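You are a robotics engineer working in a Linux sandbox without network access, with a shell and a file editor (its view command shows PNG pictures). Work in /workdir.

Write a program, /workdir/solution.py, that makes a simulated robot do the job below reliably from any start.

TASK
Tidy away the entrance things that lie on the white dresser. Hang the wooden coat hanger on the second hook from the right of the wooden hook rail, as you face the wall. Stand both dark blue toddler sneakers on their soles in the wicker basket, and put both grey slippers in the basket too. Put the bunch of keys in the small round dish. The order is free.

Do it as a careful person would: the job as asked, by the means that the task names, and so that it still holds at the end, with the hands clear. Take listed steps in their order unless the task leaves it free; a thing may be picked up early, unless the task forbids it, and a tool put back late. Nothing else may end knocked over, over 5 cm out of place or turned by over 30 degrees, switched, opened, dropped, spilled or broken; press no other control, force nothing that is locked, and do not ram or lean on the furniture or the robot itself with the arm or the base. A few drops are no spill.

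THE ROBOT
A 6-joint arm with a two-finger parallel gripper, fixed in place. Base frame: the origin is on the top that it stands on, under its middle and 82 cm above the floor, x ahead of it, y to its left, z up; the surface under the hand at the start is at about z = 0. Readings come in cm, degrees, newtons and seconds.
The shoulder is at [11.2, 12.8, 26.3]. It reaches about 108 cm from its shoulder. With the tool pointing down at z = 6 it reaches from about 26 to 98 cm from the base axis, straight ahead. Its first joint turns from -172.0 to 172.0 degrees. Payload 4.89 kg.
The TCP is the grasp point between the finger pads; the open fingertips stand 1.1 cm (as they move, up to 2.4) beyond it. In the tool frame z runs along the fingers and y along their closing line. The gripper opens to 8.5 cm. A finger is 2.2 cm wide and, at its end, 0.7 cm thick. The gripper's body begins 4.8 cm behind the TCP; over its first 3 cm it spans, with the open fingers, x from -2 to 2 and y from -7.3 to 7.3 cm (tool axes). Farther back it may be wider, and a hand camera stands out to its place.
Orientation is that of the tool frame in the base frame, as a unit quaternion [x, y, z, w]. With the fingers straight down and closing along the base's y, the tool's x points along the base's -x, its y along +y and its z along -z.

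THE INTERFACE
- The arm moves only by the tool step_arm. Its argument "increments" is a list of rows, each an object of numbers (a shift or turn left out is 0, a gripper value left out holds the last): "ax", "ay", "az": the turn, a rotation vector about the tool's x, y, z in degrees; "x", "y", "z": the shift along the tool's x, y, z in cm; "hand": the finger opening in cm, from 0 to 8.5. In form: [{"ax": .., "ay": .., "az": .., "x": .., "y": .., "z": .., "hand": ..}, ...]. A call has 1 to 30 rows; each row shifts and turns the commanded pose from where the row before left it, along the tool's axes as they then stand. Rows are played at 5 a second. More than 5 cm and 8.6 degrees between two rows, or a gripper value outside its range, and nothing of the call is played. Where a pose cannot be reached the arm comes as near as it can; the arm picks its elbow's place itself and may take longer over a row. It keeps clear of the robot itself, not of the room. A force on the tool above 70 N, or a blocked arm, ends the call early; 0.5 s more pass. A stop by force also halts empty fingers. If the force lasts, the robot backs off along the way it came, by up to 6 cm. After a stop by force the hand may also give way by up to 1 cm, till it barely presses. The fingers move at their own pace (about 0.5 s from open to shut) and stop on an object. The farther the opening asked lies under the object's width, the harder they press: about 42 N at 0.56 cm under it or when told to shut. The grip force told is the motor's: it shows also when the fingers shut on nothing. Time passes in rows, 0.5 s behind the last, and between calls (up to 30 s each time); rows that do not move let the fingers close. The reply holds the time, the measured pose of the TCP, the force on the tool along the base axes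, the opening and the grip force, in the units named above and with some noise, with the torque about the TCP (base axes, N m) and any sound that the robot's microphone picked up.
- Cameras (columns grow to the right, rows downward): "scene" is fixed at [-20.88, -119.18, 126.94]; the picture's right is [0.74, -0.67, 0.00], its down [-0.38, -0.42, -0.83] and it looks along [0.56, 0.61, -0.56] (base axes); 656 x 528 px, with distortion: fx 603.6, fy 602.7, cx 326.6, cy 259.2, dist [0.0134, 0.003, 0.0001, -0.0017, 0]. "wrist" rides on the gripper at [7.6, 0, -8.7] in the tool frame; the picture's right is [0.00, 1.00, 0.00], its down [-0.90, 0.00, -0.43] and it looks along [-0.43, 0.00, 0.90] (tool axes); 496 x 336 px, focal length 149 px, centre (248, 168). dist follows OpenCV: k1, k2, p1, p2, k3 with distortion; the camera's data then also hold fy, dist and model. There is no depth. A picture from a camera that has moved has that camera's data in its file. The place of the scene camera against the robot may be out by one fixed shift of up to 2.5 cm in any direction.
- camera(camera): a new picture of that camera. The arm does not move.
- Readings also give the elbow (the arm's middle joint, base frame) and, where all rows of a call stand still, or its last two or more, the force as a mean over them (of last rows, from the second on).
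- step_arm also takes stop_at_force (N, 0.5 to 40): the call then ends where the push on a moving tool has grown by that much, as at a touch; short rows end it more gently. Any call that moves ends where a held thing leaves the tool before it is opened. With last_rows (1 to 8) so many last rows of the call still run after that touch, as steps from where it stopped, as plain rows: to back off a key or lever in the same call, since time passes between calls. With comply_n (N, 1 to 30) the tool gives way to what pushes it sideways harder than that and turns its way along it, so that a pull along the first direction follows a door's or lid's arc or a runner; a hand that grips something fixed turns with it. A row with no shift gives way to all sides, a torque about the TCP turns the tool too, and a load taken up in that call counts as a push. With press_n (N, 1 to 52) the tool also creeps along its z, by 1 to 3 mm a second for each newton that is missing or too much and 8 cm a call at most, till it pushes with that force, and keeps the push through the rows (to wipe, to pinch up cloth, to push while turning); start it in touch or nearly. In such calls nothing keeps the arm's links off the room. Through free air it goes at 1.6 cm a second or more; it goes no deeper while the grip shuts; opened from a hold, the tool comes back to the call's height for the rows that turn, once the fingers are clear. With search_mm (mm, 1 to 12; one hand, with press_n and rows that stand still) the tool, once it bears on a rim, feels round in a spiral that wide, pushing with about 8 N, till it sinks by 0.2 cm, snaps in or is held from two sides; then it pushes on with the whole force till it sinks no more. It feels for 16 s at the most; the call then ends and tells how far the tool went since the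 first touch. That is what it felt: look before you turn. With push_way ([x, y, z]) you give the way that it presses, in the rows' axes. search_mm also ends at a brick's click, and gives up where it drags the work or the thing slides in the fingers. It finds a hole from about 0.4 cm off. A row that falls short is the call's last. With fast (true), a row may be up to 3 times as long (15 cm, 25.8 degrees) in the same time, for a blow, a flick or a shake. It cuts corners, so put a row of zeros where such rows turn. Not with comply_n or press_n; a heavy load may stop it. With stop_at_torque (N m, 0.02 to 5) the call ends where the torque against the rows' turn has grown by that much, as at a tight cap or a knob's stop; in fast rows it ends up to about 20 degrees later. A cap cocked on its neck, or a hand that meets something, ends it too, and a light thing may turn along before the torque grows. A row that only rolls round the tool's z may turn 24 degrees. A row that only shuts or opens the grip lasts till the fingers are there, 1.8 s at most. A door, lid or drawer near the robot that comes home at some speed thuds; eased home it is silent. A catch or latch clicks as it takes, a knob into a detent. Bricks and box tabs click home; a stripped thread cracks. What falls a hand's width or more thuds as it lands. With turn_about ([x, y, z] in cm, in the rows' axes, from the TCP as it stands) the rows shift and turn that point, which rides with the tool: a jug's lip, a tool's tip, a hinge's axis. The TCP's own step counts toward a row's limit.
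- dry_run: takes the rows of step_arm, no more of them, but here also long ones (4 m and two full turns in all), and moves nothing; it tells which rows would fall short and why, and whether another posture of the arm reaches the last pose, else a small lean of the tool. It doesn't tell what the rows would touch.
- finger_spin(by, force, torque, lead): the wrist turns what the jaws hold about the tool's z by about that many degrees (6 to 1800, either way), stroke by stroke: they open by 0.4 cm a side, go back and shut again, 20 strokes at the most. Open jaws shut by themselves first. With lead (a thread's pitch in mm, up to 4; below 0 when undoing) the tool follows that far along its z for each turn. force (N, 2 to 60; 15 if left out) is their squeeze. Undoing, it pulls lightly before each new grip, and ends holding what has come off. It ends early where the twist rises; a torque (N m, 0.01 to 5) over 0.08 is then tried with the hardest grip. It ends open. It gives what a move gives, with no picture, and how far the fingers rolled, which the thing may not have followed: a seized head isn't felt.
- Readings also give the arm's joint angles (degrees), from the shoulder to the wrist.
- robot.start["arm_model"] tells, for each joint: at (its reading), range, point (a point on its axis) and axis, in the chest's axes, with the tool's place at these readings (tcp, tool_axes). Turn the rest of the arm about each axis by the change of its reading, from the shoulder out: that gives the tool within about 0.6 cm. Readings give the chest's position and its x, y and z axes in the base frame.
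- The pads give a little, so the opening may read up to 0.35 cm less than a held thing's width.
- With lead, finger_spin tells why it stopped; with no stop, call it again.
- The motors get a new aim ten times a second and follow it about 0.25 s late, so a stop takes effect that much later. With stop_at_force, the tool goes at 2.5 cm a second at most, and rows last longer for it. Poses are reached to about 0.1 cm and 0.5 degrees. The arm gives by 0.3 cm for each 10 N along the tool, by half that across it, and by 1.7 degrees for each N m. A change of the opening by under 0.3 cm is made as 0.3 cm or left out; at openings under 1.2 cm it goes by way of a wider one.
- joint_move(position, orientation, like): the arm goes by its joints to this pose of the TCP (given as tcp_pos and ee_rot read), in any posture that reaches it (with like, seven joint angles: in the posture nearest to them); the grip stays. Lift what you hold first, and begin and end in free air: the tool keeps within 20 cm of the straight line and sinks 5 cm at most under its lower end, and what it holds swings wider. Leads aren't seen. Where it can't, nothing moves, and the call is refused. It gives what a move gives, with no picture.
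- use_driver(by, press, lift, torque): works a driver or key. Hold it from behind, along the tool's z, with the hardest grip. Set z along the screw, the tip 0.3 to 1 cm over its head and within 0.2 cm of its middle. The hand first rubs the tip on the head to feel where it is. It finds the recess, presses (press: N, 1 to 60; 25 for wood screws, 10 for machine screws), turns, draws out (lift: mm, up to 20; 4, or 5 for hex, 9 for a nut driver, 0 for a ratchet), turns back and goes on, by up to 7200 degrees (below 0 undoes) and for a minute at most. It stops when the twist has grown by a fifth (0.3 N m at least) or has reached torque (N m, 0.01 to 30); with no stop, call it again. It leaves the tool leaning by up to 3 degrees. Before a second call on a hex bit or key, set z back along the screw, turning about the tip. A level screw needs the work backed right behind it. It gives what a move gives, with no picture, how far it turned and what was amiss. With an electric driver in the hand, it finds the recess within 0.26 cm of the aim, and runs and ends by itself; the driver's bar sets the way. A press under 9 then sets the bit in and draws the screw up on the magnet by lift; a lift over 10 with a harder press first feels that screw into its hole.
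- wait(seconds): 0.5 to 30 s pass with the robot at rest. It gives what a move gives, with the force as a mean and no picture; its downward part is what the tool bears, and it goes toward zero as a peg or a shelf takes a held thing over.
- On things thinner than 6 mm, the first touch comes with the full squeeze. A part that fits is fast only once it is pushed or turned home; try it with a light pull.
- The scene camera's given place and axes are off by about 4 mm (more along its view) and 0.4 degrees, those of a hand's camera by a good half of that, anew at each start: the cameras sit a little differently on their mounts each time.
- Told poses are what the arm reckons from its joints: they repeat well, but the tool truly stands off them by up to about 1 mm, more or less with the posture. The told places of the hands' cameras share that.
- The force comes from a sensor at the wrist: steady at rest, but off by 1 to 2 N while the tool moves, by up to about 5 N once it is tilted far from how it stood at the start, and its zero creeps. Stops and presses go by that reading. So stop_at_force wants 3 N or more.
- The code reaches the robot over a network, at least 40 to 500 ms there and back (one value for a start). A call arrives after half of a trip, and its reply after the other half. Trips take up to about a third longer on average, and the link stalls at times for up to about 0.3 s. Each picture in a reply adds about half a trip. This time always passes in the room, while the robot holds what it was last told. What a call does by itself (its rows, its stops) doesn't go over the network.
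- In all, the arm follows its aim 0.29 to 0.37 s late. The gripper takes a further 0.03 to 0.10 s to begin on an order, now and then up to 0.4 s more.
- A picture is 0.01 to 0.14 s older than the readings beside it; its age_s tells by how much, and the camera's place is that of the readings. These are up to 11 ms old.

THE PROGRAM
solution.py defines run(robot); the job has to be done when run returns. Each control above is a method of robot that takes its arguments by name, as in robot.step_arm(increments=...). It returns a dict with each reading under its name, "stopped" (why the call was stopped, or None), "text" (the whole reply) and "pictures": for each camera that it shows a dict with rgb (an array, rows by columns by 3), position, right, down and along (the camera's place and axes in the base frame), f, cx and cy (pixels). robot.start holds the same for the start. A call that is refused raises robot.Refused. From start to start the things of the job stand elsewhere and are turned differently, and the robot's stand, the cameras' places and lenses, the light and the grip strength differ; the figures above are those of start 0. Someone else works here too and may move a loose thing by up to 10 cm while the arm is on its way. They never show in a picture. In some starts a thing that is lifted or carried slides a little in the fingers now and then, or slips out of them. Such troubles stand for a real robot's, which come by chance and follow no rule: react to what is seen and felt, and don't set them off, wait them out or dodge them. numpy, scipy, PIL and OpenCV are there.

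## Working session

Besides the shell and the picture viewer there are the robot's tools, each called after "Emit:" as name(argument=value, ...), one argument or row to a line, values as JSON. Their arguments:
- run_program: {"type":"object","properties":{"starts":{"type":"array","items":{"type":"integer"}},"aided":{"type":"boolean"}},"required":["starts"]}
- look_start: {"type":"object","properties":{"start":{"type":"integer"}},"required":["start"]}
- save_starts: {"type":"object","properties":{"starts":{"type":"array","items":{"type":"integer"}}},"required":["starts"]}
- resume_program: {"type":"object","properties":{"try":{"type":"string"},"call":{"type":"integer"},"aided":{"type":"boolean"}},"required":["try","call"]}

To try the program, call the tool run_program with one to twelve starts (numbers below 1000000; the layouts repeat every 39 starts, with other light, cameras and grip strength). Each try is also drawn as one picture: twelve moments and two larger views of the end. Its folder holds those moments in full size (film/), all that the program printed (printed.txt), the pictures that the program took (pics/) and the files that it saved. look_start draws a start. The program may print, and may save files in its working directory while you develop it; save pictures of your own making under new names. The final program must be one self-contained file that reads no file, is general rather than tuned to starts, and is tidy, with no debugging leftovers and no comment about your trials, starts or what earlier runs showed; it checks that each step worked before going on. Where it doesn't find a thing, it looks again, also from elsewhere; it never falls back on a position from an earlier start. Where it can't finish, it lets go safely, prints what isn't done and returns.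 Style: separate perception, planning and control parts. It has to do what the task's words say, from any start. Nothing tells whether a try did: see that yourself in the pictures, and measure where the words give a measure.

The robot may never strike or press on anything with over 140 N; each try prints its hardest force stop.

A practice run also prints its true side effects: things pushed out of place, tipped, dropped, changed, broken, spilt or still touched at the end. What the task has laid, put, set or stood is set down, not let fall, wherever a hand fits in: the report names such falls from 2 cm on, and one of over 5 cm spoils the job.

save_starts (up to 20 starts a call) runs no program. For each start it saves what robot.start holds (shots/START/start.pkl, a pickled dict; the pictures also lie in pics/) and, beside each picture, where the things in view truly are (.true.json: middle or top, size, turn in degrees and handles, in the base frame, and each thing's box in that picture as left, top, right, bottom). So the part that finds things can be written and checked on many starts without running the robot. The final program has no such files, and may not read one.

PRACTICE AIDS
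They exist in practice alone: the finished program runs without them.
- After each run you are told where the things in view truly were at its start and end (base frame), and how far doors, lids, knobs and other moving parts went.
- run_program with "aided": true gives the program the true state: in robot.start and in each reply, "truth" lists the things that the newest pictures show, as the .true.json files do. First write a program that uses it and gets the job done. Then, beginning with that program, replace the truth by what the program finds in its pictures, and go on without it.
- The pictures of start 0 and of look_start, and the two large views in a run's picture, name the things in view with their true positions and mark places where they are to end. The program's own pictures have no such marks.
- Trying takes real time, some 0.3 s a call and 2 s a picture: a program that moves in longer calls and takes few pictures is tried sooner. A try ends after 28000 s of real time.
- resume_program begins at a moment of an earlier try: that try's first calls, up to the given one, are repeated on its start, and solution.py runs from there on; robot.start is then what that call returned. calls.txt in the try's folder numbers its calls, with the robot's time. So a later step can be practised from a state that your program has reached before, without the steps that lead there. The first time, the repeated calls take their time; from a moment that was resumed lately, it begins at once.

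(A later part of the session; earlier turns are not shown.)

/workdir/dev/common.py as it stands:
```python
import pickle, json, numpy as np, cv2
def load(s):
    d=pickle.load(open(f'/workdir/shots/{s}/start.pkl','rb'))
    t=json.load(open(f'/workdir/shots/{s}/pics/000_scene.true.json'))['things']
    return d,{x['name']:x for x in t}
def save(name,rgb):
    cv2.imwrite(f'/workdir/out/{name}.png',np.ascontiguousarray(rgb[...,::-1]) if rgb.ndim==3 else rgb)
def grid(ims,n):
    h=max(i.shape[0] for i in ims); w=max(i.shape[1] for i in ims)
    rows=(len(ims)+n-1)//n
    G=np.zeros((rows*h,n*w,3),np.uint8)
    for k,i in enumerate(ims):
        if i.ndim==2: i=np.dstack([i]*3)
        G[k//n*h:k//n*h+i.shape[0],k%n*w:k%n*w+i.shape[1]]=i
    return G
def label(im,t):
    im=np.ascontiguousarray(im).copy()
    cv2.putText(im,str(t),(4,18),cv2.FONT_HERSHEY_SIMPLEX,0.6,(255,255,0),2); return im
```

```bash
cd /workdir; cat > dev/lib0.py <<'E'
import numpy as np, cv2, pickle, time
from scipy.spatial.transform import Rotation as Rot

def rx(a): a=np.radians(a); c,s=np.cos(a),np.sin(a); return np.array([[1,0,0],[0,c,-s],[0,s,c]])
def ry(a): a=np.radians(a); c,s=np.cos(a),np.sin(a); return np.array([[c,0,s],[0,1,0],[-s,0,c]])
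def rz(a): a=np.radians(a); c,s=np.cos(a),np.sin(a); return np.array([[c,-s,0],[s,c,0],[0,0,1]])
def unit(v): v=np.asarray(v,float); return v/np.linalg.norm(v)
def wrap(a): return (a+180)%360-180
DOWN=np.diag([-1.,1,-1])
BASE=np.array([6.,0,26.3]); L1,L2,D4,D5,D6=42.5,39.2,13.4,10.,24.2
LIM=np.array([[-170,170],[-95,112],[2,164],[-66,273],[-170,170],[-175,175]],float)
def fk(q):
    A=rz(q[0]); B=A@ry(q[1]+q[2]-q[3]); R=B@rx(90-q[4])@DOWN@rz(q[5])
    w=BASE+A@(ry(q[1])@[0,0,L1]+ry(q[1]+q[2])@[0,0,L2]+[0,D4,0])+B@[D5,0,0]
    return w+D6*R[:,2],R
def ik(p,R):
    w=p-D6*R[:,2]-BASE; r=np.hypot(*w[:2])
    if r<D4+1: return None
    q1=np.degrees(np.arctan2(w[1],w[0])-np.arcsin(D4/r)); A=rz(q1)
    z=A.T@R[:,2]; w=A.T@w
    d=np.degrees(np.arcsin(np.clip(-z[1],-1,1))); phi=np.degrees(np.arctan2(-z[0],-z[2]))
    c=w-ry(phi)@[D5,0,0]; k=(c[0]**2+c[2]**2-L1**2-L2**2)/(2*L1*L2)
    if abs(k)>1: return None
    e=np.arccos(k); q2=np.degrees(np.arctan2(c[0],c[2])-np.arctan2(L2*np.sin(e),L1+L2*k)); q3=np.degrees(e)
    q4=(q2+q3-phi+66)%360-66
    M=(A@ry(phi)@rx(-d)@DOWN).T@R
    q=np.array([wrap(q1),q2,q3,q4,90+d,np.degrees(np.arctan2(M[1,0],M[0,0]))])
    return q if ((q>=LIM[:,0])&(q<=LIM[:,1])).all() else None
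def frame(z,x):
    z=unit(z); x=np.asarray(x,float); x=unit(x-z*(x@z)); return np.c_[x,np.cross(z,x),z]
CAM=np.array([7.6,0,-8.7]); CAMR=np.c_[[0,1,0],unit([-.903,0,-.43]),unit([-.43,0,.903])]
def look_pose(eye,at,up):
    a=unit(np.array(at,float)-eye); r=unit(np.cross(a,up)); d=np.cross(a,r)
    R=np.c_[r,d,a]@CAMR.T
    return np.array(eye,float)-R@CAM,R
class Arm:
    def __init__(s,robot):
        s.r=robot; s.take(robot.start); s.p,s.R=s.mp.copy(),s.mR.copy(); s.shots=[]
    def take(s,r):
        s.last=r; s.mp=np.array(r['tcp_pos'],float); s.mR=Rot.from_quat(r['ee_rot']).as_matrix()
        j=r['joint angles']; s.q=np.array(j[:2]+j[3:],float)
    def play(s,poses,hand=None,**kw):
        rows=[]; p,R=s.p,s.R
        for P,Q in poses:
            t=R.T@(P-p); w=Rot.from_matrix(R.T@Q).as_rotvec(degrees=True)
            row=dict(zip(['x','y','z','ax','ay','az'],map(float,[*t,*w])))
            if hand is not None: row['hand']=float(hand)
            rows.append(row); p,R=P,Q
        for i in range(0,len(rows),30):
            r=s.r.step_arm(increments=rows[i:i+30],**kw); s.take(r)
            if r['stopped']:
                print('STOP',r['stopped']); s.p,s.R=s.mp.copy(),s.mR.copy(); return r
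        s.p,s.R=p,R
        return r
    def line(s,P,Q=None,step=4.,turn=7.,**kw):
        Q=s.R if Q is None else Q; P=np.array(P,float)
        w=Rot.from_matrix(s.R.T@Q).as_rotvec()
        n=max(1,int(np.ceil(max(np.linalg.norm(P-s.p)/step,np.degrees(np.linalg.norm(w))/turn))))
        return s.play([(s.p+(P-s.p)*k/n,s.R@Rot.from_rotvec(w*k/n).as_matrix()) for k in range(1,n+1)],**kw)
    def joints(s,P,Q,**kw):
        a=ik(s.p,s.R); b=ik(P,Q)
        if b is None: print('no ik',P); return None
        n=1
        while True:
            ps=[fk(a+(b-a)*k/n) for k in range(n+1)]
            if all(np.linalg.norm(x[0]-y[0])<4.5 and Rot.from_matrix(x[1].T@y[1]).magnitude()<np.radians(8) for x,y in zip(ps,ps[1:])): break
            n+=1+n//8
        return s.play(ps[1:],**kw)
    def snap(s,cam='wrist',tag=''):
        r=s.r.camera(camera=cam); c=dict(r['pictures'][cam]); c['tag']=tag; c['truth']=r.get('truth'); c['tcp']=s.mp; c['R']=s.mR; c['cam']=cam; s.shots.append(c); return c
    def dump(s): pickle.dump(s.shots,open('shots.pkl','wb'))
    def err(s): return np.round(s.mp-s.p,2),round(np.degrees(Rot.from_matrix(s.R.T@s.mR).magnitude()),2)
def wallframe(robot):
    t={x['name']:x for x in robot.start['truth']}
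    b=t['basket']; W=rz(b['yaw']); o=np.array([*b['top'][:2],0])+W@[7.0,14.35,0]
    return t,W,o
E
cat > dev/e1.py <<'E'
def run(robot):
    a=Arm(robot); t,W,o=wallframe(robot)
    print('fk',fk(a.q)[0],a.mp, ik(a.mp,a.mR),a.q)
    def look(eye,at,up,tag):
        P,Q=look_pose(o+W@eye,o+W@at,W@up)
        t0=time.time()
        r=a.joints(P,Q)
        if r is None: return
        print(tag,a.err(),a.q,list(r['pictures']),r['clock'],time.time()-t0)
        a.snap(tag=tag)
    look([-25,-45,60],[-5,-35,0],[0,1,0],'over')
    print(a.last['text'])
    look([-12,-30,66],[-12,5,62],[0,0,1],'rail')
    look([-3,-20,66],[0,5,62],[0,0,1],'hook front')
    look([-14,-17,66],[0,2,63],[0,0,1],'hook side')
    look([-12,-20,58],[0,2,63],[0,0,1],'hook side2')
    look([-20,-40,50],[-5,-15,0],[0,1,0],'mid')
    look([-7,-20,35],[-7,-14,0],[0,1,0],'basket')
    look([15,-24,30],[27,-10,0],[0,1,0],'hanger')
    look([18,-20,24],[28,-10,0],[0,1,0],'hanger2')
    for n in ['bunch of keys','right kids slipper','left kids slipper','right toddler sneaker','left toddler sneaker']:
        c=W.T@(np.array(t[n]['centre'])-o)
        look(c+[-6,-2,22],c,[0,1,0],n)
    c=W.T@(np.array(t['key dish']['top'])-o)
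    look(c+[-15,0,22],c,[0,1,0],'dish')
    a.snap('scene')
    a.dump()
E
cat dev/lib0.py dev/e1.py > solution.py; cd dev; python3 -c "
from lib0 import *
W=rz(-45);o=np.array([90.8,-6.8,0])
for e,at,up in [([-25,-45,60],[-5,-35,0],[0,1,0]),([-12,-30,66],[-12,5,62],[0,0,1]),([-3,-20,66],[0,5,62],[0,0,1]),([-14,-17,66],[0,2,63],[0,0,1]),([-12,-20,58],[0,2,63],[0,0,1]),([-20,-40,50],[-5,-15,0],[0,1,0]),([-7,-20,35],[-7,-14,0],[0,1,0]),([15,-24,30],[27,-10,0],[0,1,0]),([18,-20,24],[28,-10,0],[0,1,0])]:
    P,Q=look_pose(o+W@e,o+W@at,W@up); q=ik(P,Q); print(np.round(W.T@(P-o),1),None if q is None else q.round())
"
```

```text
[-21.4 -46.3  49.1] [-73. -20. 106.  84.  52.  55.]
[-12.  -19.3  61.6] None
[-1.7 -9.6 61.2] [ -37.   48.   52.  238.   22. -134.]
[-7.7 -8.4 61.5] [ -27.   28.   92.  232.   56. -167.]
[-6.5 -9.9 57.1] [ -29.   44.   79.  260.   55. -149.]
[-16.7 -38.   39.1] [-65.  -7. 117. 101.  38.  57.]
[ -7.  -21.2  23.5] [-39.  24. 101. 130.  55.  98.]
[ 19.3 -22.4  19.4] [-44.  56.  64. 143.  41.  91.]
[ 22.4 -18.9  13.4] [-41.  66.  54. 146.  45.  95.]
```

```bash
cd /workdir; sed -i "s/look(\[-12,-30,66\],\[-12,5,62\],\[0,0,1\],'rail')/look([-16,-32,66],[-8,5,62],[0,0,1],'rail')/" dev/e1.py; cat dev/lib0.py dev/e1.py > solution.py; cd dev; python3 -c "
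from lib0 import *
W=rz(-45);o=np.array([90.8,-6.8,0])
q0=np.array([-22.3,-7.8,48.8,41,90,-22.4])
for e,at,up in [([-25,-45,60],[-5,-35,0],[0,1,0]),([-16,-32,66],[-8,5,62],[0,0,1]),([-3,-20,66],[0,5,62],[0,0,1]),([-14,-17,66],[0,2,63],[0,0,1]),([-12,-20,58],[0,2,63],[0,0,1]),([-20,-40,50],[-5,-15,0],[0,1,0]),([-7,-20,35],[-7,-14,0],[0,1,0]),([15,-24,30],[27,-10,0],[0,1,0]),([18,-20,24],[28,-10,0],[0,1,0])]:
    P,Q=look_pose(o+W@e,o+W@at,W@up); q=ik(P,Q)
    if q is None: print('none'); continue
    ps=np.array([W.T@(fk(q0+(q-q0)*k/20)[0]-o) for k in range(21)])
    print(np.round(W.T@(P-o),1),q.round(),ps[:,1].max().round(),ps[:,2].min().round()); q0=q
"
```

```text
[-21.4 -46.3  49.1] [-73. -20. 106.  84.  52.  55.] -31.0 49.0
[-13.7 -21.5  61.7] [ -48.   26.   87.  267.   22. -117.] -22.0 49.0
[-1.7 -9.6 61.2] [ -37.   48.   52.  238.   22. -134.] -10.0 61.0
[-7.7 -8.4 61.5] [ -27.   28.   92.  232.   56. -167.] -8.0 61.0
[-6.5 -9.9 57.1] [ -29.   44.   79.  260.   55. -149.] -8.0 57.0
[-16.7 -38.   39.1] [-65.  -7. 117. 101.  38.  57.] -10.0 39.0
[ -7.  -21.2  23.5] [-39.  24. 101. 130.  55.  98.] -21.0 24.0
[ 19.3 -22.4  19.4] [-44.  56.  64. 143.  41.  91.] -21.0 19.0
[ 22.4 -18.9  13.4] [-41.  66.  54. 146.  45.  95.] -19.0 13.0
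```

Emit:
run_program(
  starts=[0],
  aided=true,
)

```text
start 0: the program ran to its end; ended at 55 s after 33 calls; force stops 0; side effects: none; picture: runs/003_start0/film.png
truly, at the start (base frame, cm): wooden hanger middle [105.2, -33.5, 0.7], turned -45.0 degrees; fourth hook rail hook top [90.8, -6.8, 66.8], turned -45.0 degrees; right toddler sneaker middle [48.4, -15.5, 3.6], turned 141.0 degrees; basket top [75.7, -12.0, 0.8], turned -45.0 degrees; left toddler sneaker middle [34.3, -29.6, 3.6], turned -126.0 degrees; left kids slipper middle [46.7, -41.7, 2.3], turned -14.0 degrees; right kids slipper middle [71.4, -37.0, 2.2], turned -67.0 degrees; bunch of keys middle [92.5, -46.1, 0.3], turned 152.0 degrees; key dish top [75.0, -75.5, 0.8], turned -134.0 degrees
truly, at the end (base frame, cm): wooden hanger middle [105.2, -33.5, 0.7], turned -45.0 degrees; fourth hook rail hook top [90.8, -6.8, 66.8], turned -45.0 degrees; right toddler sneaker middle [48.4, -15.5, 3.6], turned 141.0 degrees; left toddler sneaker middle [34.3, -29.6, 3.6], turned -126.0 degrees; left kids slipper middle [46.7, -41.7, 2.3], turned -14.0 degrees; right kids slipper middle [71.4, -37.0, 2.2], turned -67.0 degrees; bunch of keys middle [92.5, -46.1, 0.3], turned 152.0 degrees; key dish top [75.0, -75.5, 0.8], turned -134.0 degrees; trinket dish middle [75.0, -75.5, 1.2], turned -134.0 degrees; cabinet key middle [99.8, -76.8, 0.1], turned -45.0 degrees; right kids sneaker middle [99.0, -59.3, 3.5], turned 39.0 degrees; top right hall dresser drawer middle [75.4, -50.3, -17.1], slid to 0.0 (shut 0.0, open 63.3); left kids sneaker middle [105.1, -65.4, 3.5], turned 47.0 degrees
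truly, parts that move: top right hall dresser drawer slides from 0 (shut) to 633 (open) mm: 0 at the start, 0 to 0 on the way, 0 at the end
fk [38.79437547  1.03324923 73.79139876] [38.79  1.01 73.8 ] [-22.34432787  -7.79492967  48.77690061  40.98197094  90.
 -22.34432787] [-22.3  -7.8  48.8  41.   90.  -22.4]
over (array([-0.01,  0.01,  0.02]), np.float64(0.19)) [-73.5 -19.5 106.2  83.5  51.6  54.7] [] 4.5 2.0216572284698486
clock: 4.5
tcp_pos: [42.9, -24.45, 49.14]
ee_rot: [0.853, 0.404, 0.328, 0.028]
contact_force: [2.6, 0.3, -2.2]
torque: [0.01, 0.18, 0.1]
gripper_width: 8.52
gripper_force: 0.1
joint angles: [-73.5, -19.5, 0.0, 106.2, 83.5, 51.6, 54.7]
elbow: [2.63, 13.81, 66.41]
joints allow a turn about the tool's z of: [120.0, -230.0]
chest position: [-0.01, -0.01, 26.31]
chest axes: [[1.0, 0.0, 0.0], [0.0, 1.0, 0.0], [0.0, 0.0, 1.0]]
rail (array([-0.03,  0.04,  0.07]), np.float64(0.27)) [ -47.5   25.7   87.2  267.1   21.8 -117.3] [] 14.9 4.832990646362305
hook front (array([-0.02,  0.07,  0.1 ]), np.float64(0.28)) [ -36.6   48.5   51.3  238.2   22.  -133.9] [] 16.6 0.7221384048461914
hook side (array([-0.03,  0.06,  0.15]), np.float64(0.18)) [ -27.    27.5   91.8  231.6   56.3 -167.3] [] 18.6 0.8765394687652588
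hook side2 (array([-0.05,  0.08,  0.11]), np.float64(0.12)) [ -28.7   43.4   79.4  259.5   55.4 -148.9] [] 20.2 0.6490185260772705
mid (array([-0.05,  0.1 ,  0.09]), np.float64(0.27)) [-65.1  -7.3 117.  100.9  37.5  57.7] [] 31.8 5.943539142608643
basket (array([-0.06,  0.1 ,  0.07]), np.float64(0.06)) [-38.5  24.3 100.6 129.4  55.1  97.9] [] 34.2 0.9827585220336914
hanger (array([-0.03,  0.07,  0.07]), np.float64(0.34)) [-44.1  55.8  64.3 142.5  41.6  91.1] [] 36.6 1.0709519386291504
hanger2 (array([-0.06,  0.1 ,  0.13]), np.float64(0.3)) [-41.3  65.6  53.9 145.3  44.8  94.6] [] 38.0 0.5653417110443115
bunch of keys (array([0.03, 0.16, 0.13]), np.float64(0.23)) [-45.7  66.2  45.2 126.2  59.4  89.1] [] 40.4 0.999868631362915
right kids slipper (array([0.04, 0.1 , 0.1 ]), np.float64(0.23)) [-53.7  37.2  99.2 146.3  57.7  80. ] [] 43.7 1.3453197479248047
left kids slipper (array([0.01, 0.09, 0.02]), np.float64(0.18)) [-78.7  23.  118.8 135.5  56.7  50.4] [] 46.1 0.9340214729309082
right toddler sneaker (array([0.03, 0.14, 0.08]), np.float64(0.28)) [-64.5   1.2 150.4 154.8  56.5  67.5] [] 48.3 0.8678257465362549
left toddler sneaker (array([-0.05,  0.08,  0.03]), np.float64(0.31)) [-94.7   1.1 141.8 126.9  59.8  32. ] [] 50.3 0.7987322807312012
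dish (array([-0.04,  0.12,  0.09]), np.float64(0.29)) [-66.9  62.8  54.  139.3  54.   67.4] [] 54.8 1.8039634227752686
```

```bash
cd /workdir; ls runs/003_start0 runs/003_start0/* | head -70; cat runs/003_start0/calls.txt | head -5; cd dev; python3 -c "
from common import *
S=pickle.load(open('../runs/003_start0/shots.pkl','rb'))
ims=[label(cv2.resize(c['rgb'],None,fx=2,fy=2,interpolation=cv2.INTER_CUBIC),c['tag']) for c in S[:-1]]
save('a',grid(ims[1:5],2)); save('b',grid([ims[0]]+ims[5:8],2)); save('c',grid(ims[8:],2))
"
```

```text
runs/003_start0/calls.txt
runs/003_start0/film.png
runs/003_start0/printed.txt
runs/003_start0/shots.pkl
runs/003_start0/solution.py

runs/003_start0:
calls.txt
film
film.png
pics
printed.txt
shots.pkl
solution.py

runs/003_start0/film:
00_0s.png
01_12s.png
02_17s.png
03_17s.png
04_27s.png
05_34s.png
06_40s.png
07_46s.png
08_55s.png
09_55s.png
10_55s.png
11_55s.png

runs/003_start0/pics:
000_scene.json
000_scene.png
000_wrist.json
000_wrist.png
002_wrist.json
002_wrist.png
006_wrist.json
006_wrist.png
009_wrist.json
009_wrist.png
011_wrist.json
011_wrist.png
013_wrist.json
013_wrist.png
017_wrist.json
017_wrist.png
020_wrist.json
020_wrist.png
022_wrist.json
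022_wrist.png
024_wrist.json
024_wrist.png
027_wrist.json
027_wrist.png
029_wrist.json
029_wrist.png
032_wrist.json
032_wrist.png
034_wrist.json
034_wrist.png
036_wrist.json
036_wrist.png
039_wrist.json
039_wrist.png
040_scene.json
040_scene.png
1 4.5 s step_arm
2 4.7 s camera
3 11.5 s step_arm
4 14.9 s step_arm
5 15.0 s camera
```

View /workdir/out/a.png

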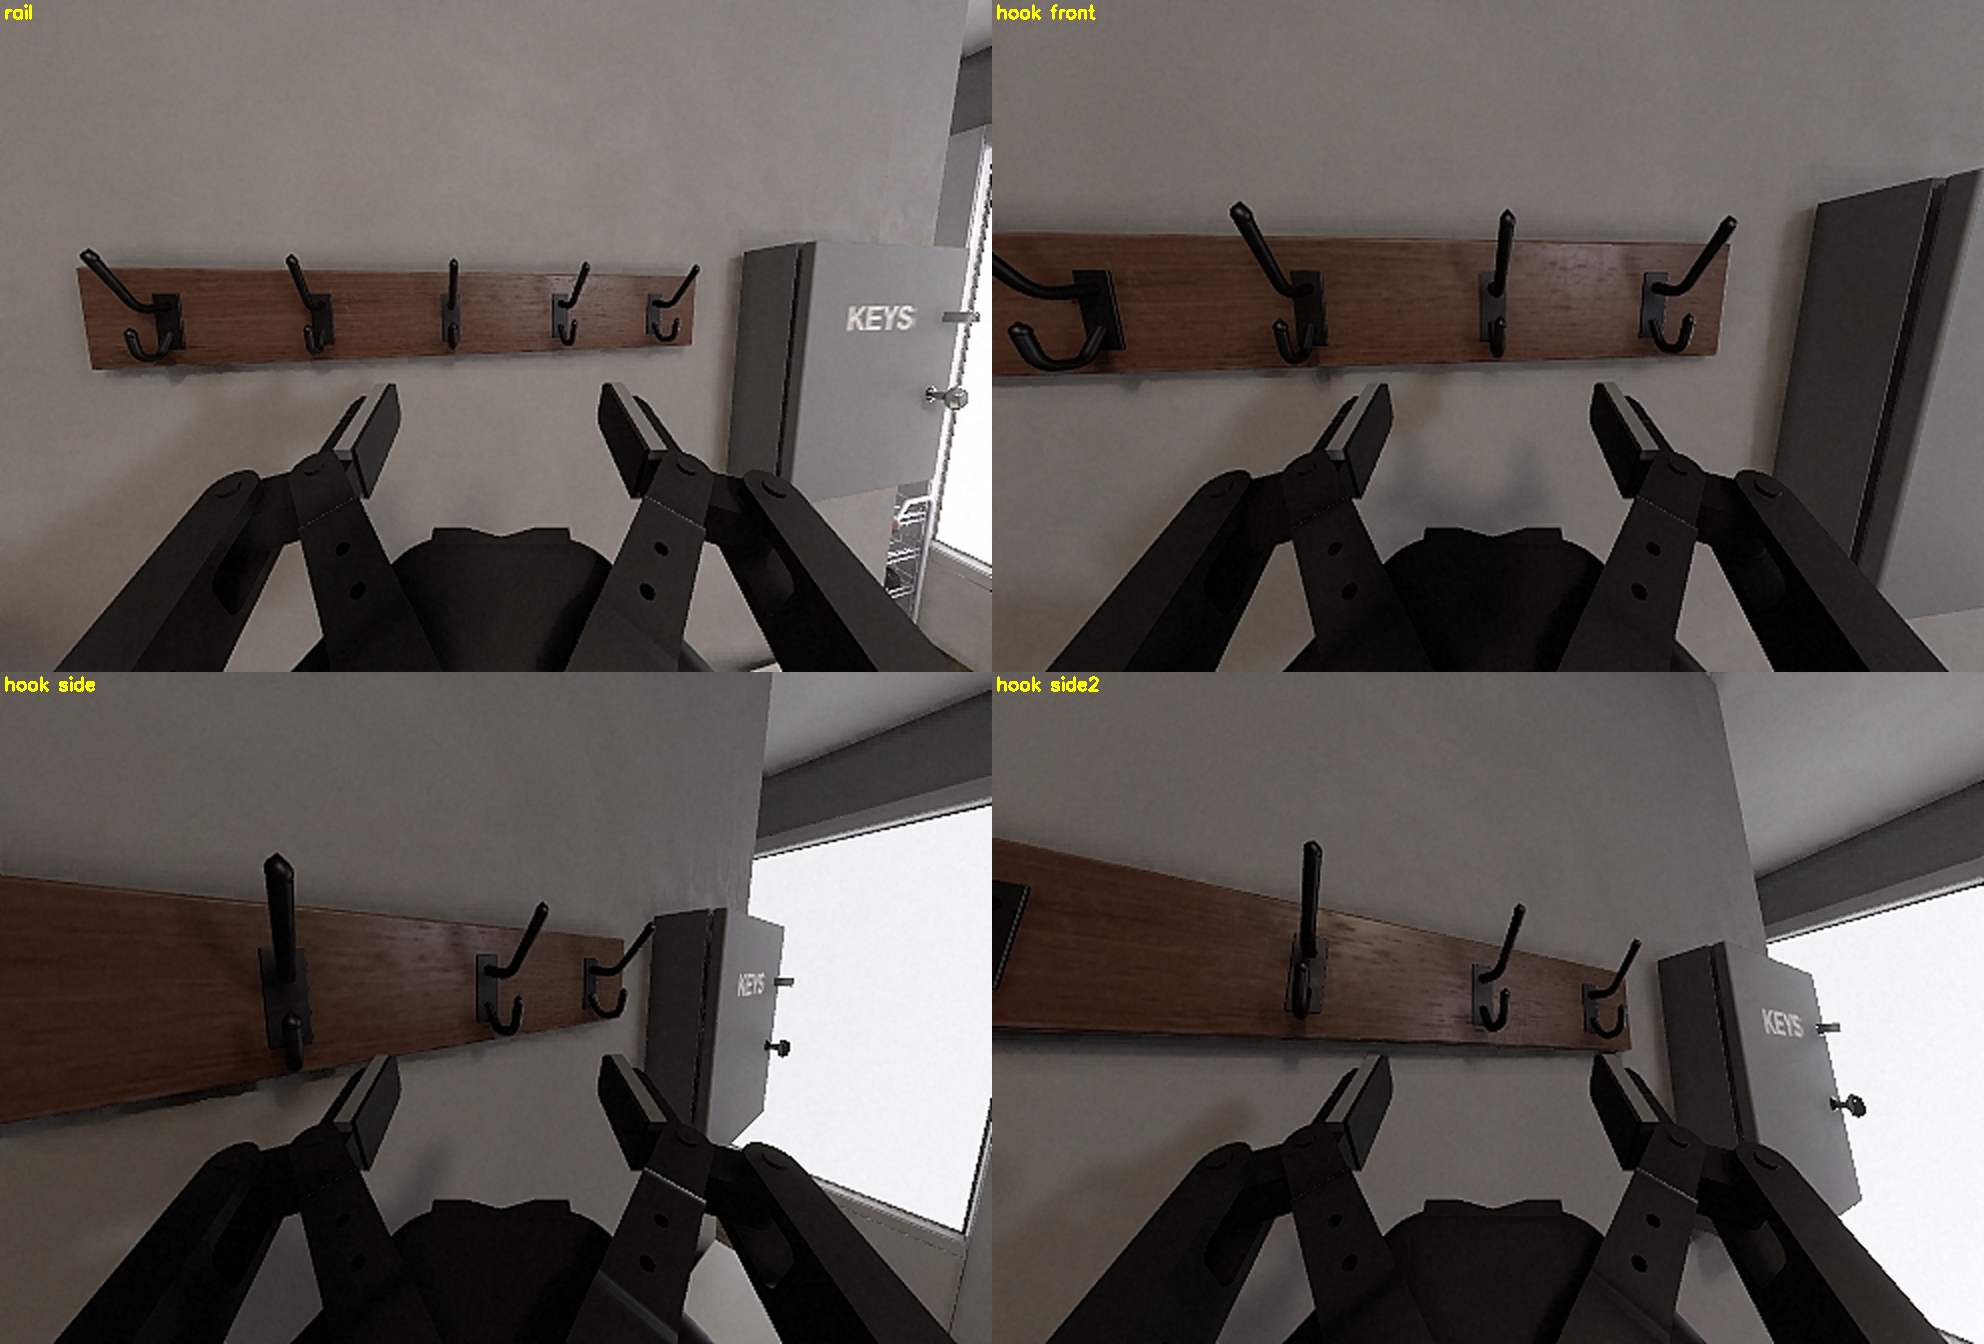

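View /workdir/out/b.png

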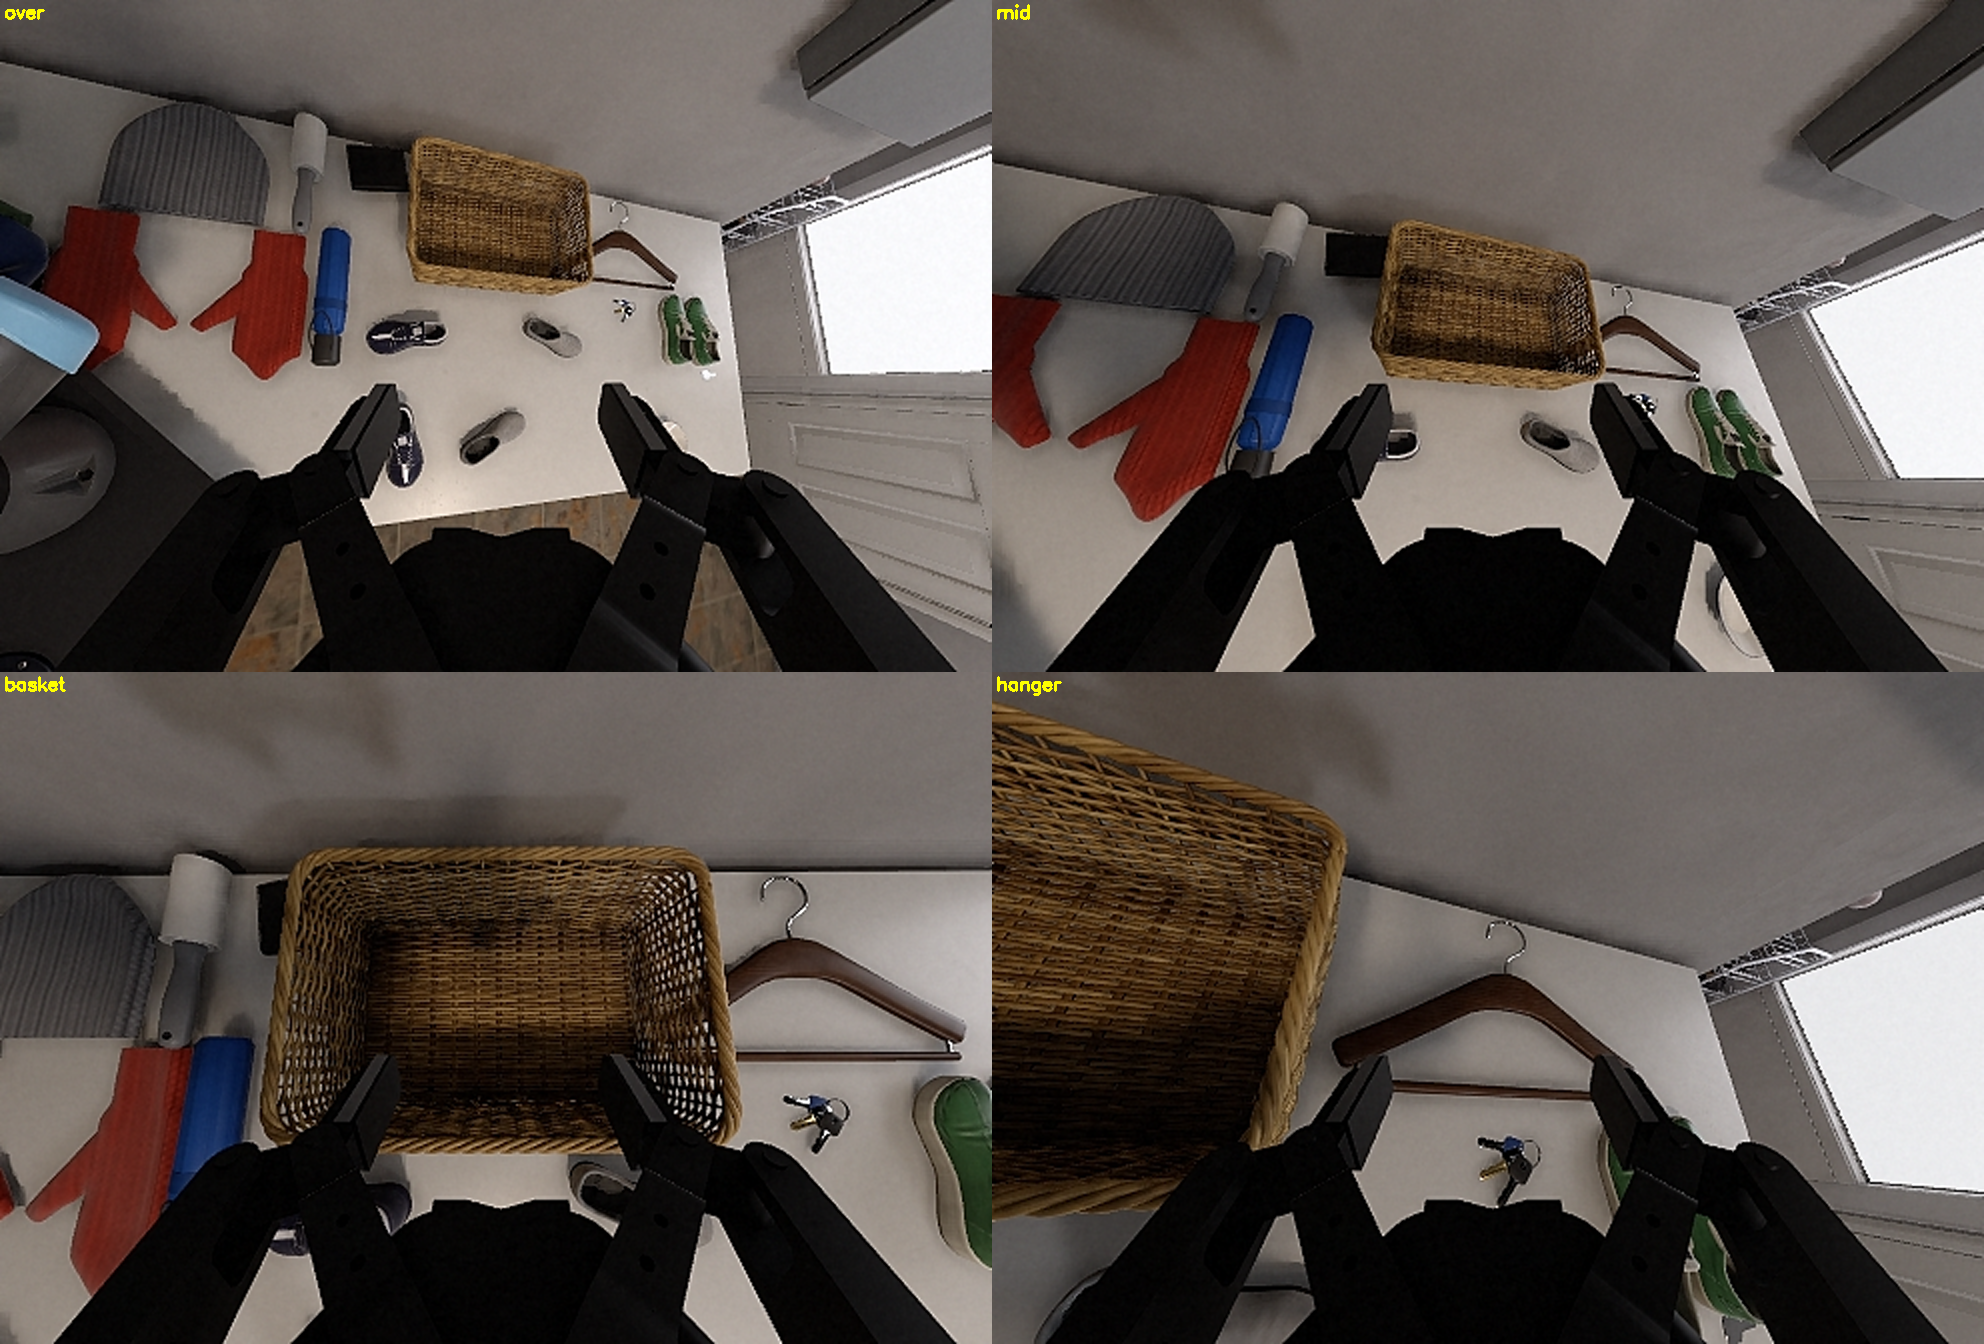

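View /workdir/out/c.png

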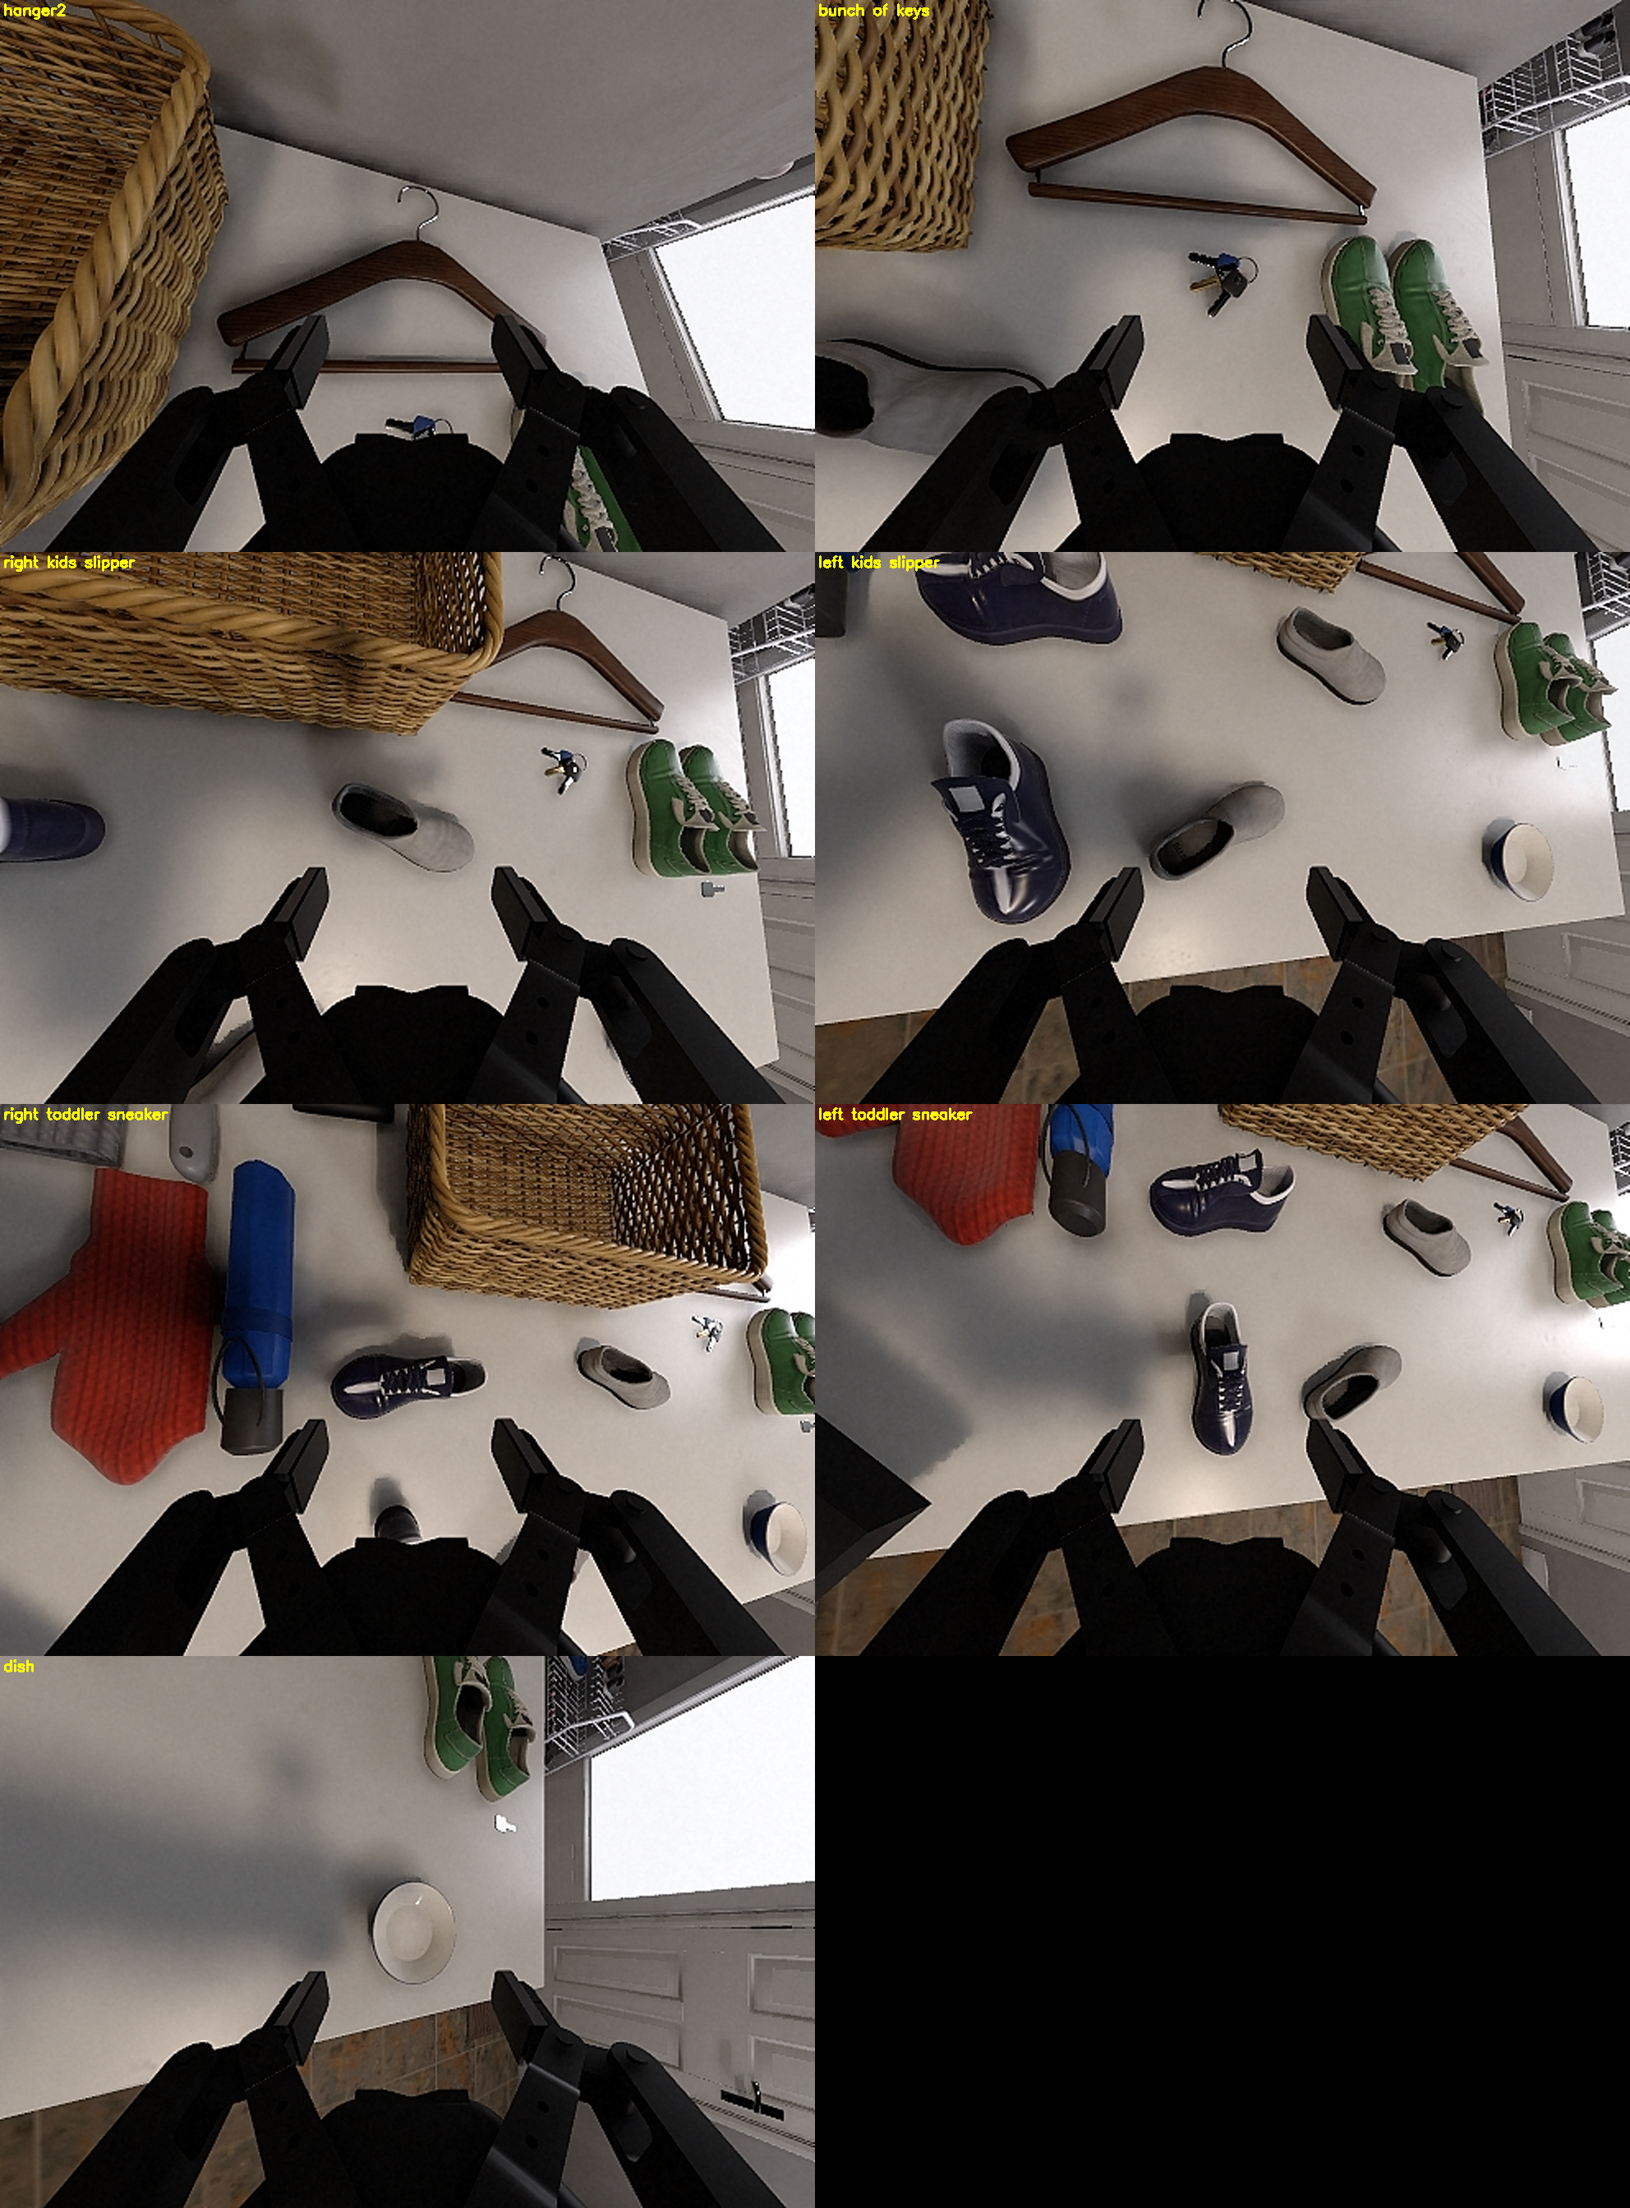

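```bash
cd /workdir/dev; cat >> common.py <<'E'
def proj(c,P):
    P=np.asarray(P,float)-c['position']; z=P@c['along']; x=P@c['right']/z; y=P@c['down']/z
    if 'dist' in c:
        k1,k2,p1,p2,k3=c['dist']; r=x*x+y*y; g=1+k1*r+k2*r*r+k3*r**3
        x,y=x*g+2*p1*x*y+p2*(r+2*x*x),y*g+p1*(r+2*y*y)+2*p2*x*y
    return np.stack([c['cx']+c['f']*x,c['cy']+c.get('fy',c['f'])*y],-1),z
def ray(c,u,v):
    d=np.array(c['along'])+np.array(c['right'])*(u-c['cx'])/c['f']+np.array(c['down'])*(v-c['cy'])/c['f']; return d/np.linalg.norm(d)
def tri(obs):
    A=np.zeros((3,3)); b=np.zeros(3)
    for c,u,v in obs:
        d=ray(c,u,v); M=np.eye(3)-np.outer(d,d); A+=M; b+=M@c['position']
    p=np.linalg.solve(A,b); return p,[round(float(np.linalg.norm(np.cross(p-c['position'],ray(c,u,v)))),2) for c,u,v in obs]
def ortho(c,o,a,b,ar,br,res,ticks=None):
    A,B=np.meshgrid(np.arange(ar[0],ar[1],res),np.arange(br[1],br[0],-res))
    uv,z=proj(c,o+A[...,None]*a+B[...,None]*b); uv[z<=0]=-99
    im=cv2.remap(c['rgb'],(uv[...,0]-.5).astype(np.float32),(uv[...,1]-.5).astype(np.float32),cv2.INTER_CUBIC)
    if ticks:
        ov=im.copy()
        for t in np.arange(np.ceil(ar[0]/ticks)*ticks,ar[1],ticks):
            x=int(round((t-ar[0])/res)); cv2.line(ov,(x,0),(x,im.shape[0]),(0,255,255),1); cv2.putText(im,'%g'%t,(x+2,12),0,.4,(255,255,0),1)
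        for t in np.arange(np.ceil(br[0]/ticks)*ticks,br[1],ticks):
            y=int(round((br[1]-t)/res)); cv2.line(ov,(0,y),(im.shape[1],y),(0,255,255),1); cv2.putText(im,'%g'%t,(2,y-2),0,.4,(255,255,0),1)
        im=cv2.addWeighted(im,.8,ov,.2,0)
    return im
E
python3 -c "
from common import *
from lib0 import rz
S={c['tag']:c for c in pickle.load(open('../runs/003_start0/shots.pkl','rb'))}
W=rz(-45);o=np.array([90.8,-6.8,0])
def T(name,obs):
    p,e=tri([(S[t],(u%992)/2,(v%672)/2) for t,u,v in obs]); print(name,(W.T@(p-o)).round(2),e)
T('tip4',[('rail',586,262),('hook front',1508,210),('hook side',544,902),('hook side2',1521,904)])
T('tip3',[('rail',454,259),('hook front',1240,202),('hook side',276,853),('hook side2',1313,841)])
T('tip5',[('rail',696,265),('hook front',1733,216),('hook side2',1639,939)])
T('railTR',[('rail',694,276),('hook front',1730,245),('hook side',623,940),('hook side2',1627,972)])
T('railBR',[('rail',691,345),('hook front',1716,354)])
T('cabTL back',[('rail',744,254),('hook front',1817,205),('hook side',655,916),('hook side2',1659,960)])
T('cabTL front',[('rail',817,242),('hook side',726,908),('hook side2',1727,942)])
T('cabBL back',[('over',797,55),('mid',1800,133)])
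T('cabBL front',[('over',808,98),('mid',1830,172)])
T('knob',[('rail',957,398),('hook side',785,1048),('hook side2',1858,1105)])
T('dresser BR',[('over',719,222),('mid',1733,305),('hanger',1697,968)])
T('basket rim BR',[('over',584,176),('mid',1584,261),('basket',698,865),('hanger',1336,830)])
T('basket rim BL',[('over',418,142),('mid',1398,225),('basket',300,865)])
T('basket rim FR',[('over',588,282),('mid',1600,377),('basket',730,1132)])
T('basket rim FL',[('over',410,260),('mid',1377,342),('basket',270,1132)])
g=lambda im:(255*(im/255.)**.6).astype(np.uint8)
ims=[g(ortho(S[t],o,W[:,1],W[:,2],(-4,10),(58,72),.03,1)) for t in ['hook side','hook side2','rail']]
ims+=[g(ortho(S['hook front'],o+W[:,0]*12,W[:,1],W[:,2],(-4,10),(58,72),.03,1))]
save('a',grid(ims,4))
h=np.array([105.2,-33.5,.7])
ims=[g(ortho(S[t],h,W[:,0],W[:,1],(-20,20),(-14,14),.05,2)) for t in ['bunch of keys','hanger']]
save('b',grid(ims,2))
"
```

```text
tip4 [ 4.00e-02 -2.71e+00  7.04e+01] [0.11, 0.04, 0.03, 0.07]
tip3 [-13.77  -2.52  70.42] [0.05, 0.05, 0.02, 0.05]
tip5 [13.59 -3.02 70.34] [0.15, 0.02, 0.13]
railTR [20.08  3.53 69.76] [0.2, 0.1, 0.24, 0.33]
railBR [21.83  5.23 59.88] [0.01, 0.01]
cabTL back [29.76  4.85 73.52] [0.15, 0.08, 0.17, 0.14]
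cabTL front [31.3  -3.01 73.65] [0.07, 0.12, 0.18]
cabBL back [30.13  4.48 38.19] [0.16, 0.16]
cabBL front [32.01 -2.31 37.81] [0.1, 0.1]
knob [55.33 -5.93 52.8 ] [0.02, 0.04, 0.06]
dresser BR [63.89  2.51  2.61] [0.09, 0.28, 0.28]
basket rim BR [ 9.99 -3.1  12.4 ] [0.7, 0.32, 0.55, 0.37]
basket rim BL [-23.59  -3.91  12.56] [0.03, 0.05, 0.03]
basket rim FR [ 10.17 -25.22  11.74] [0.15, 0.18, 0.08]
basket rim FL [-23.67 -24.9   12.49] [0.56, 0.76, 0.36]
```

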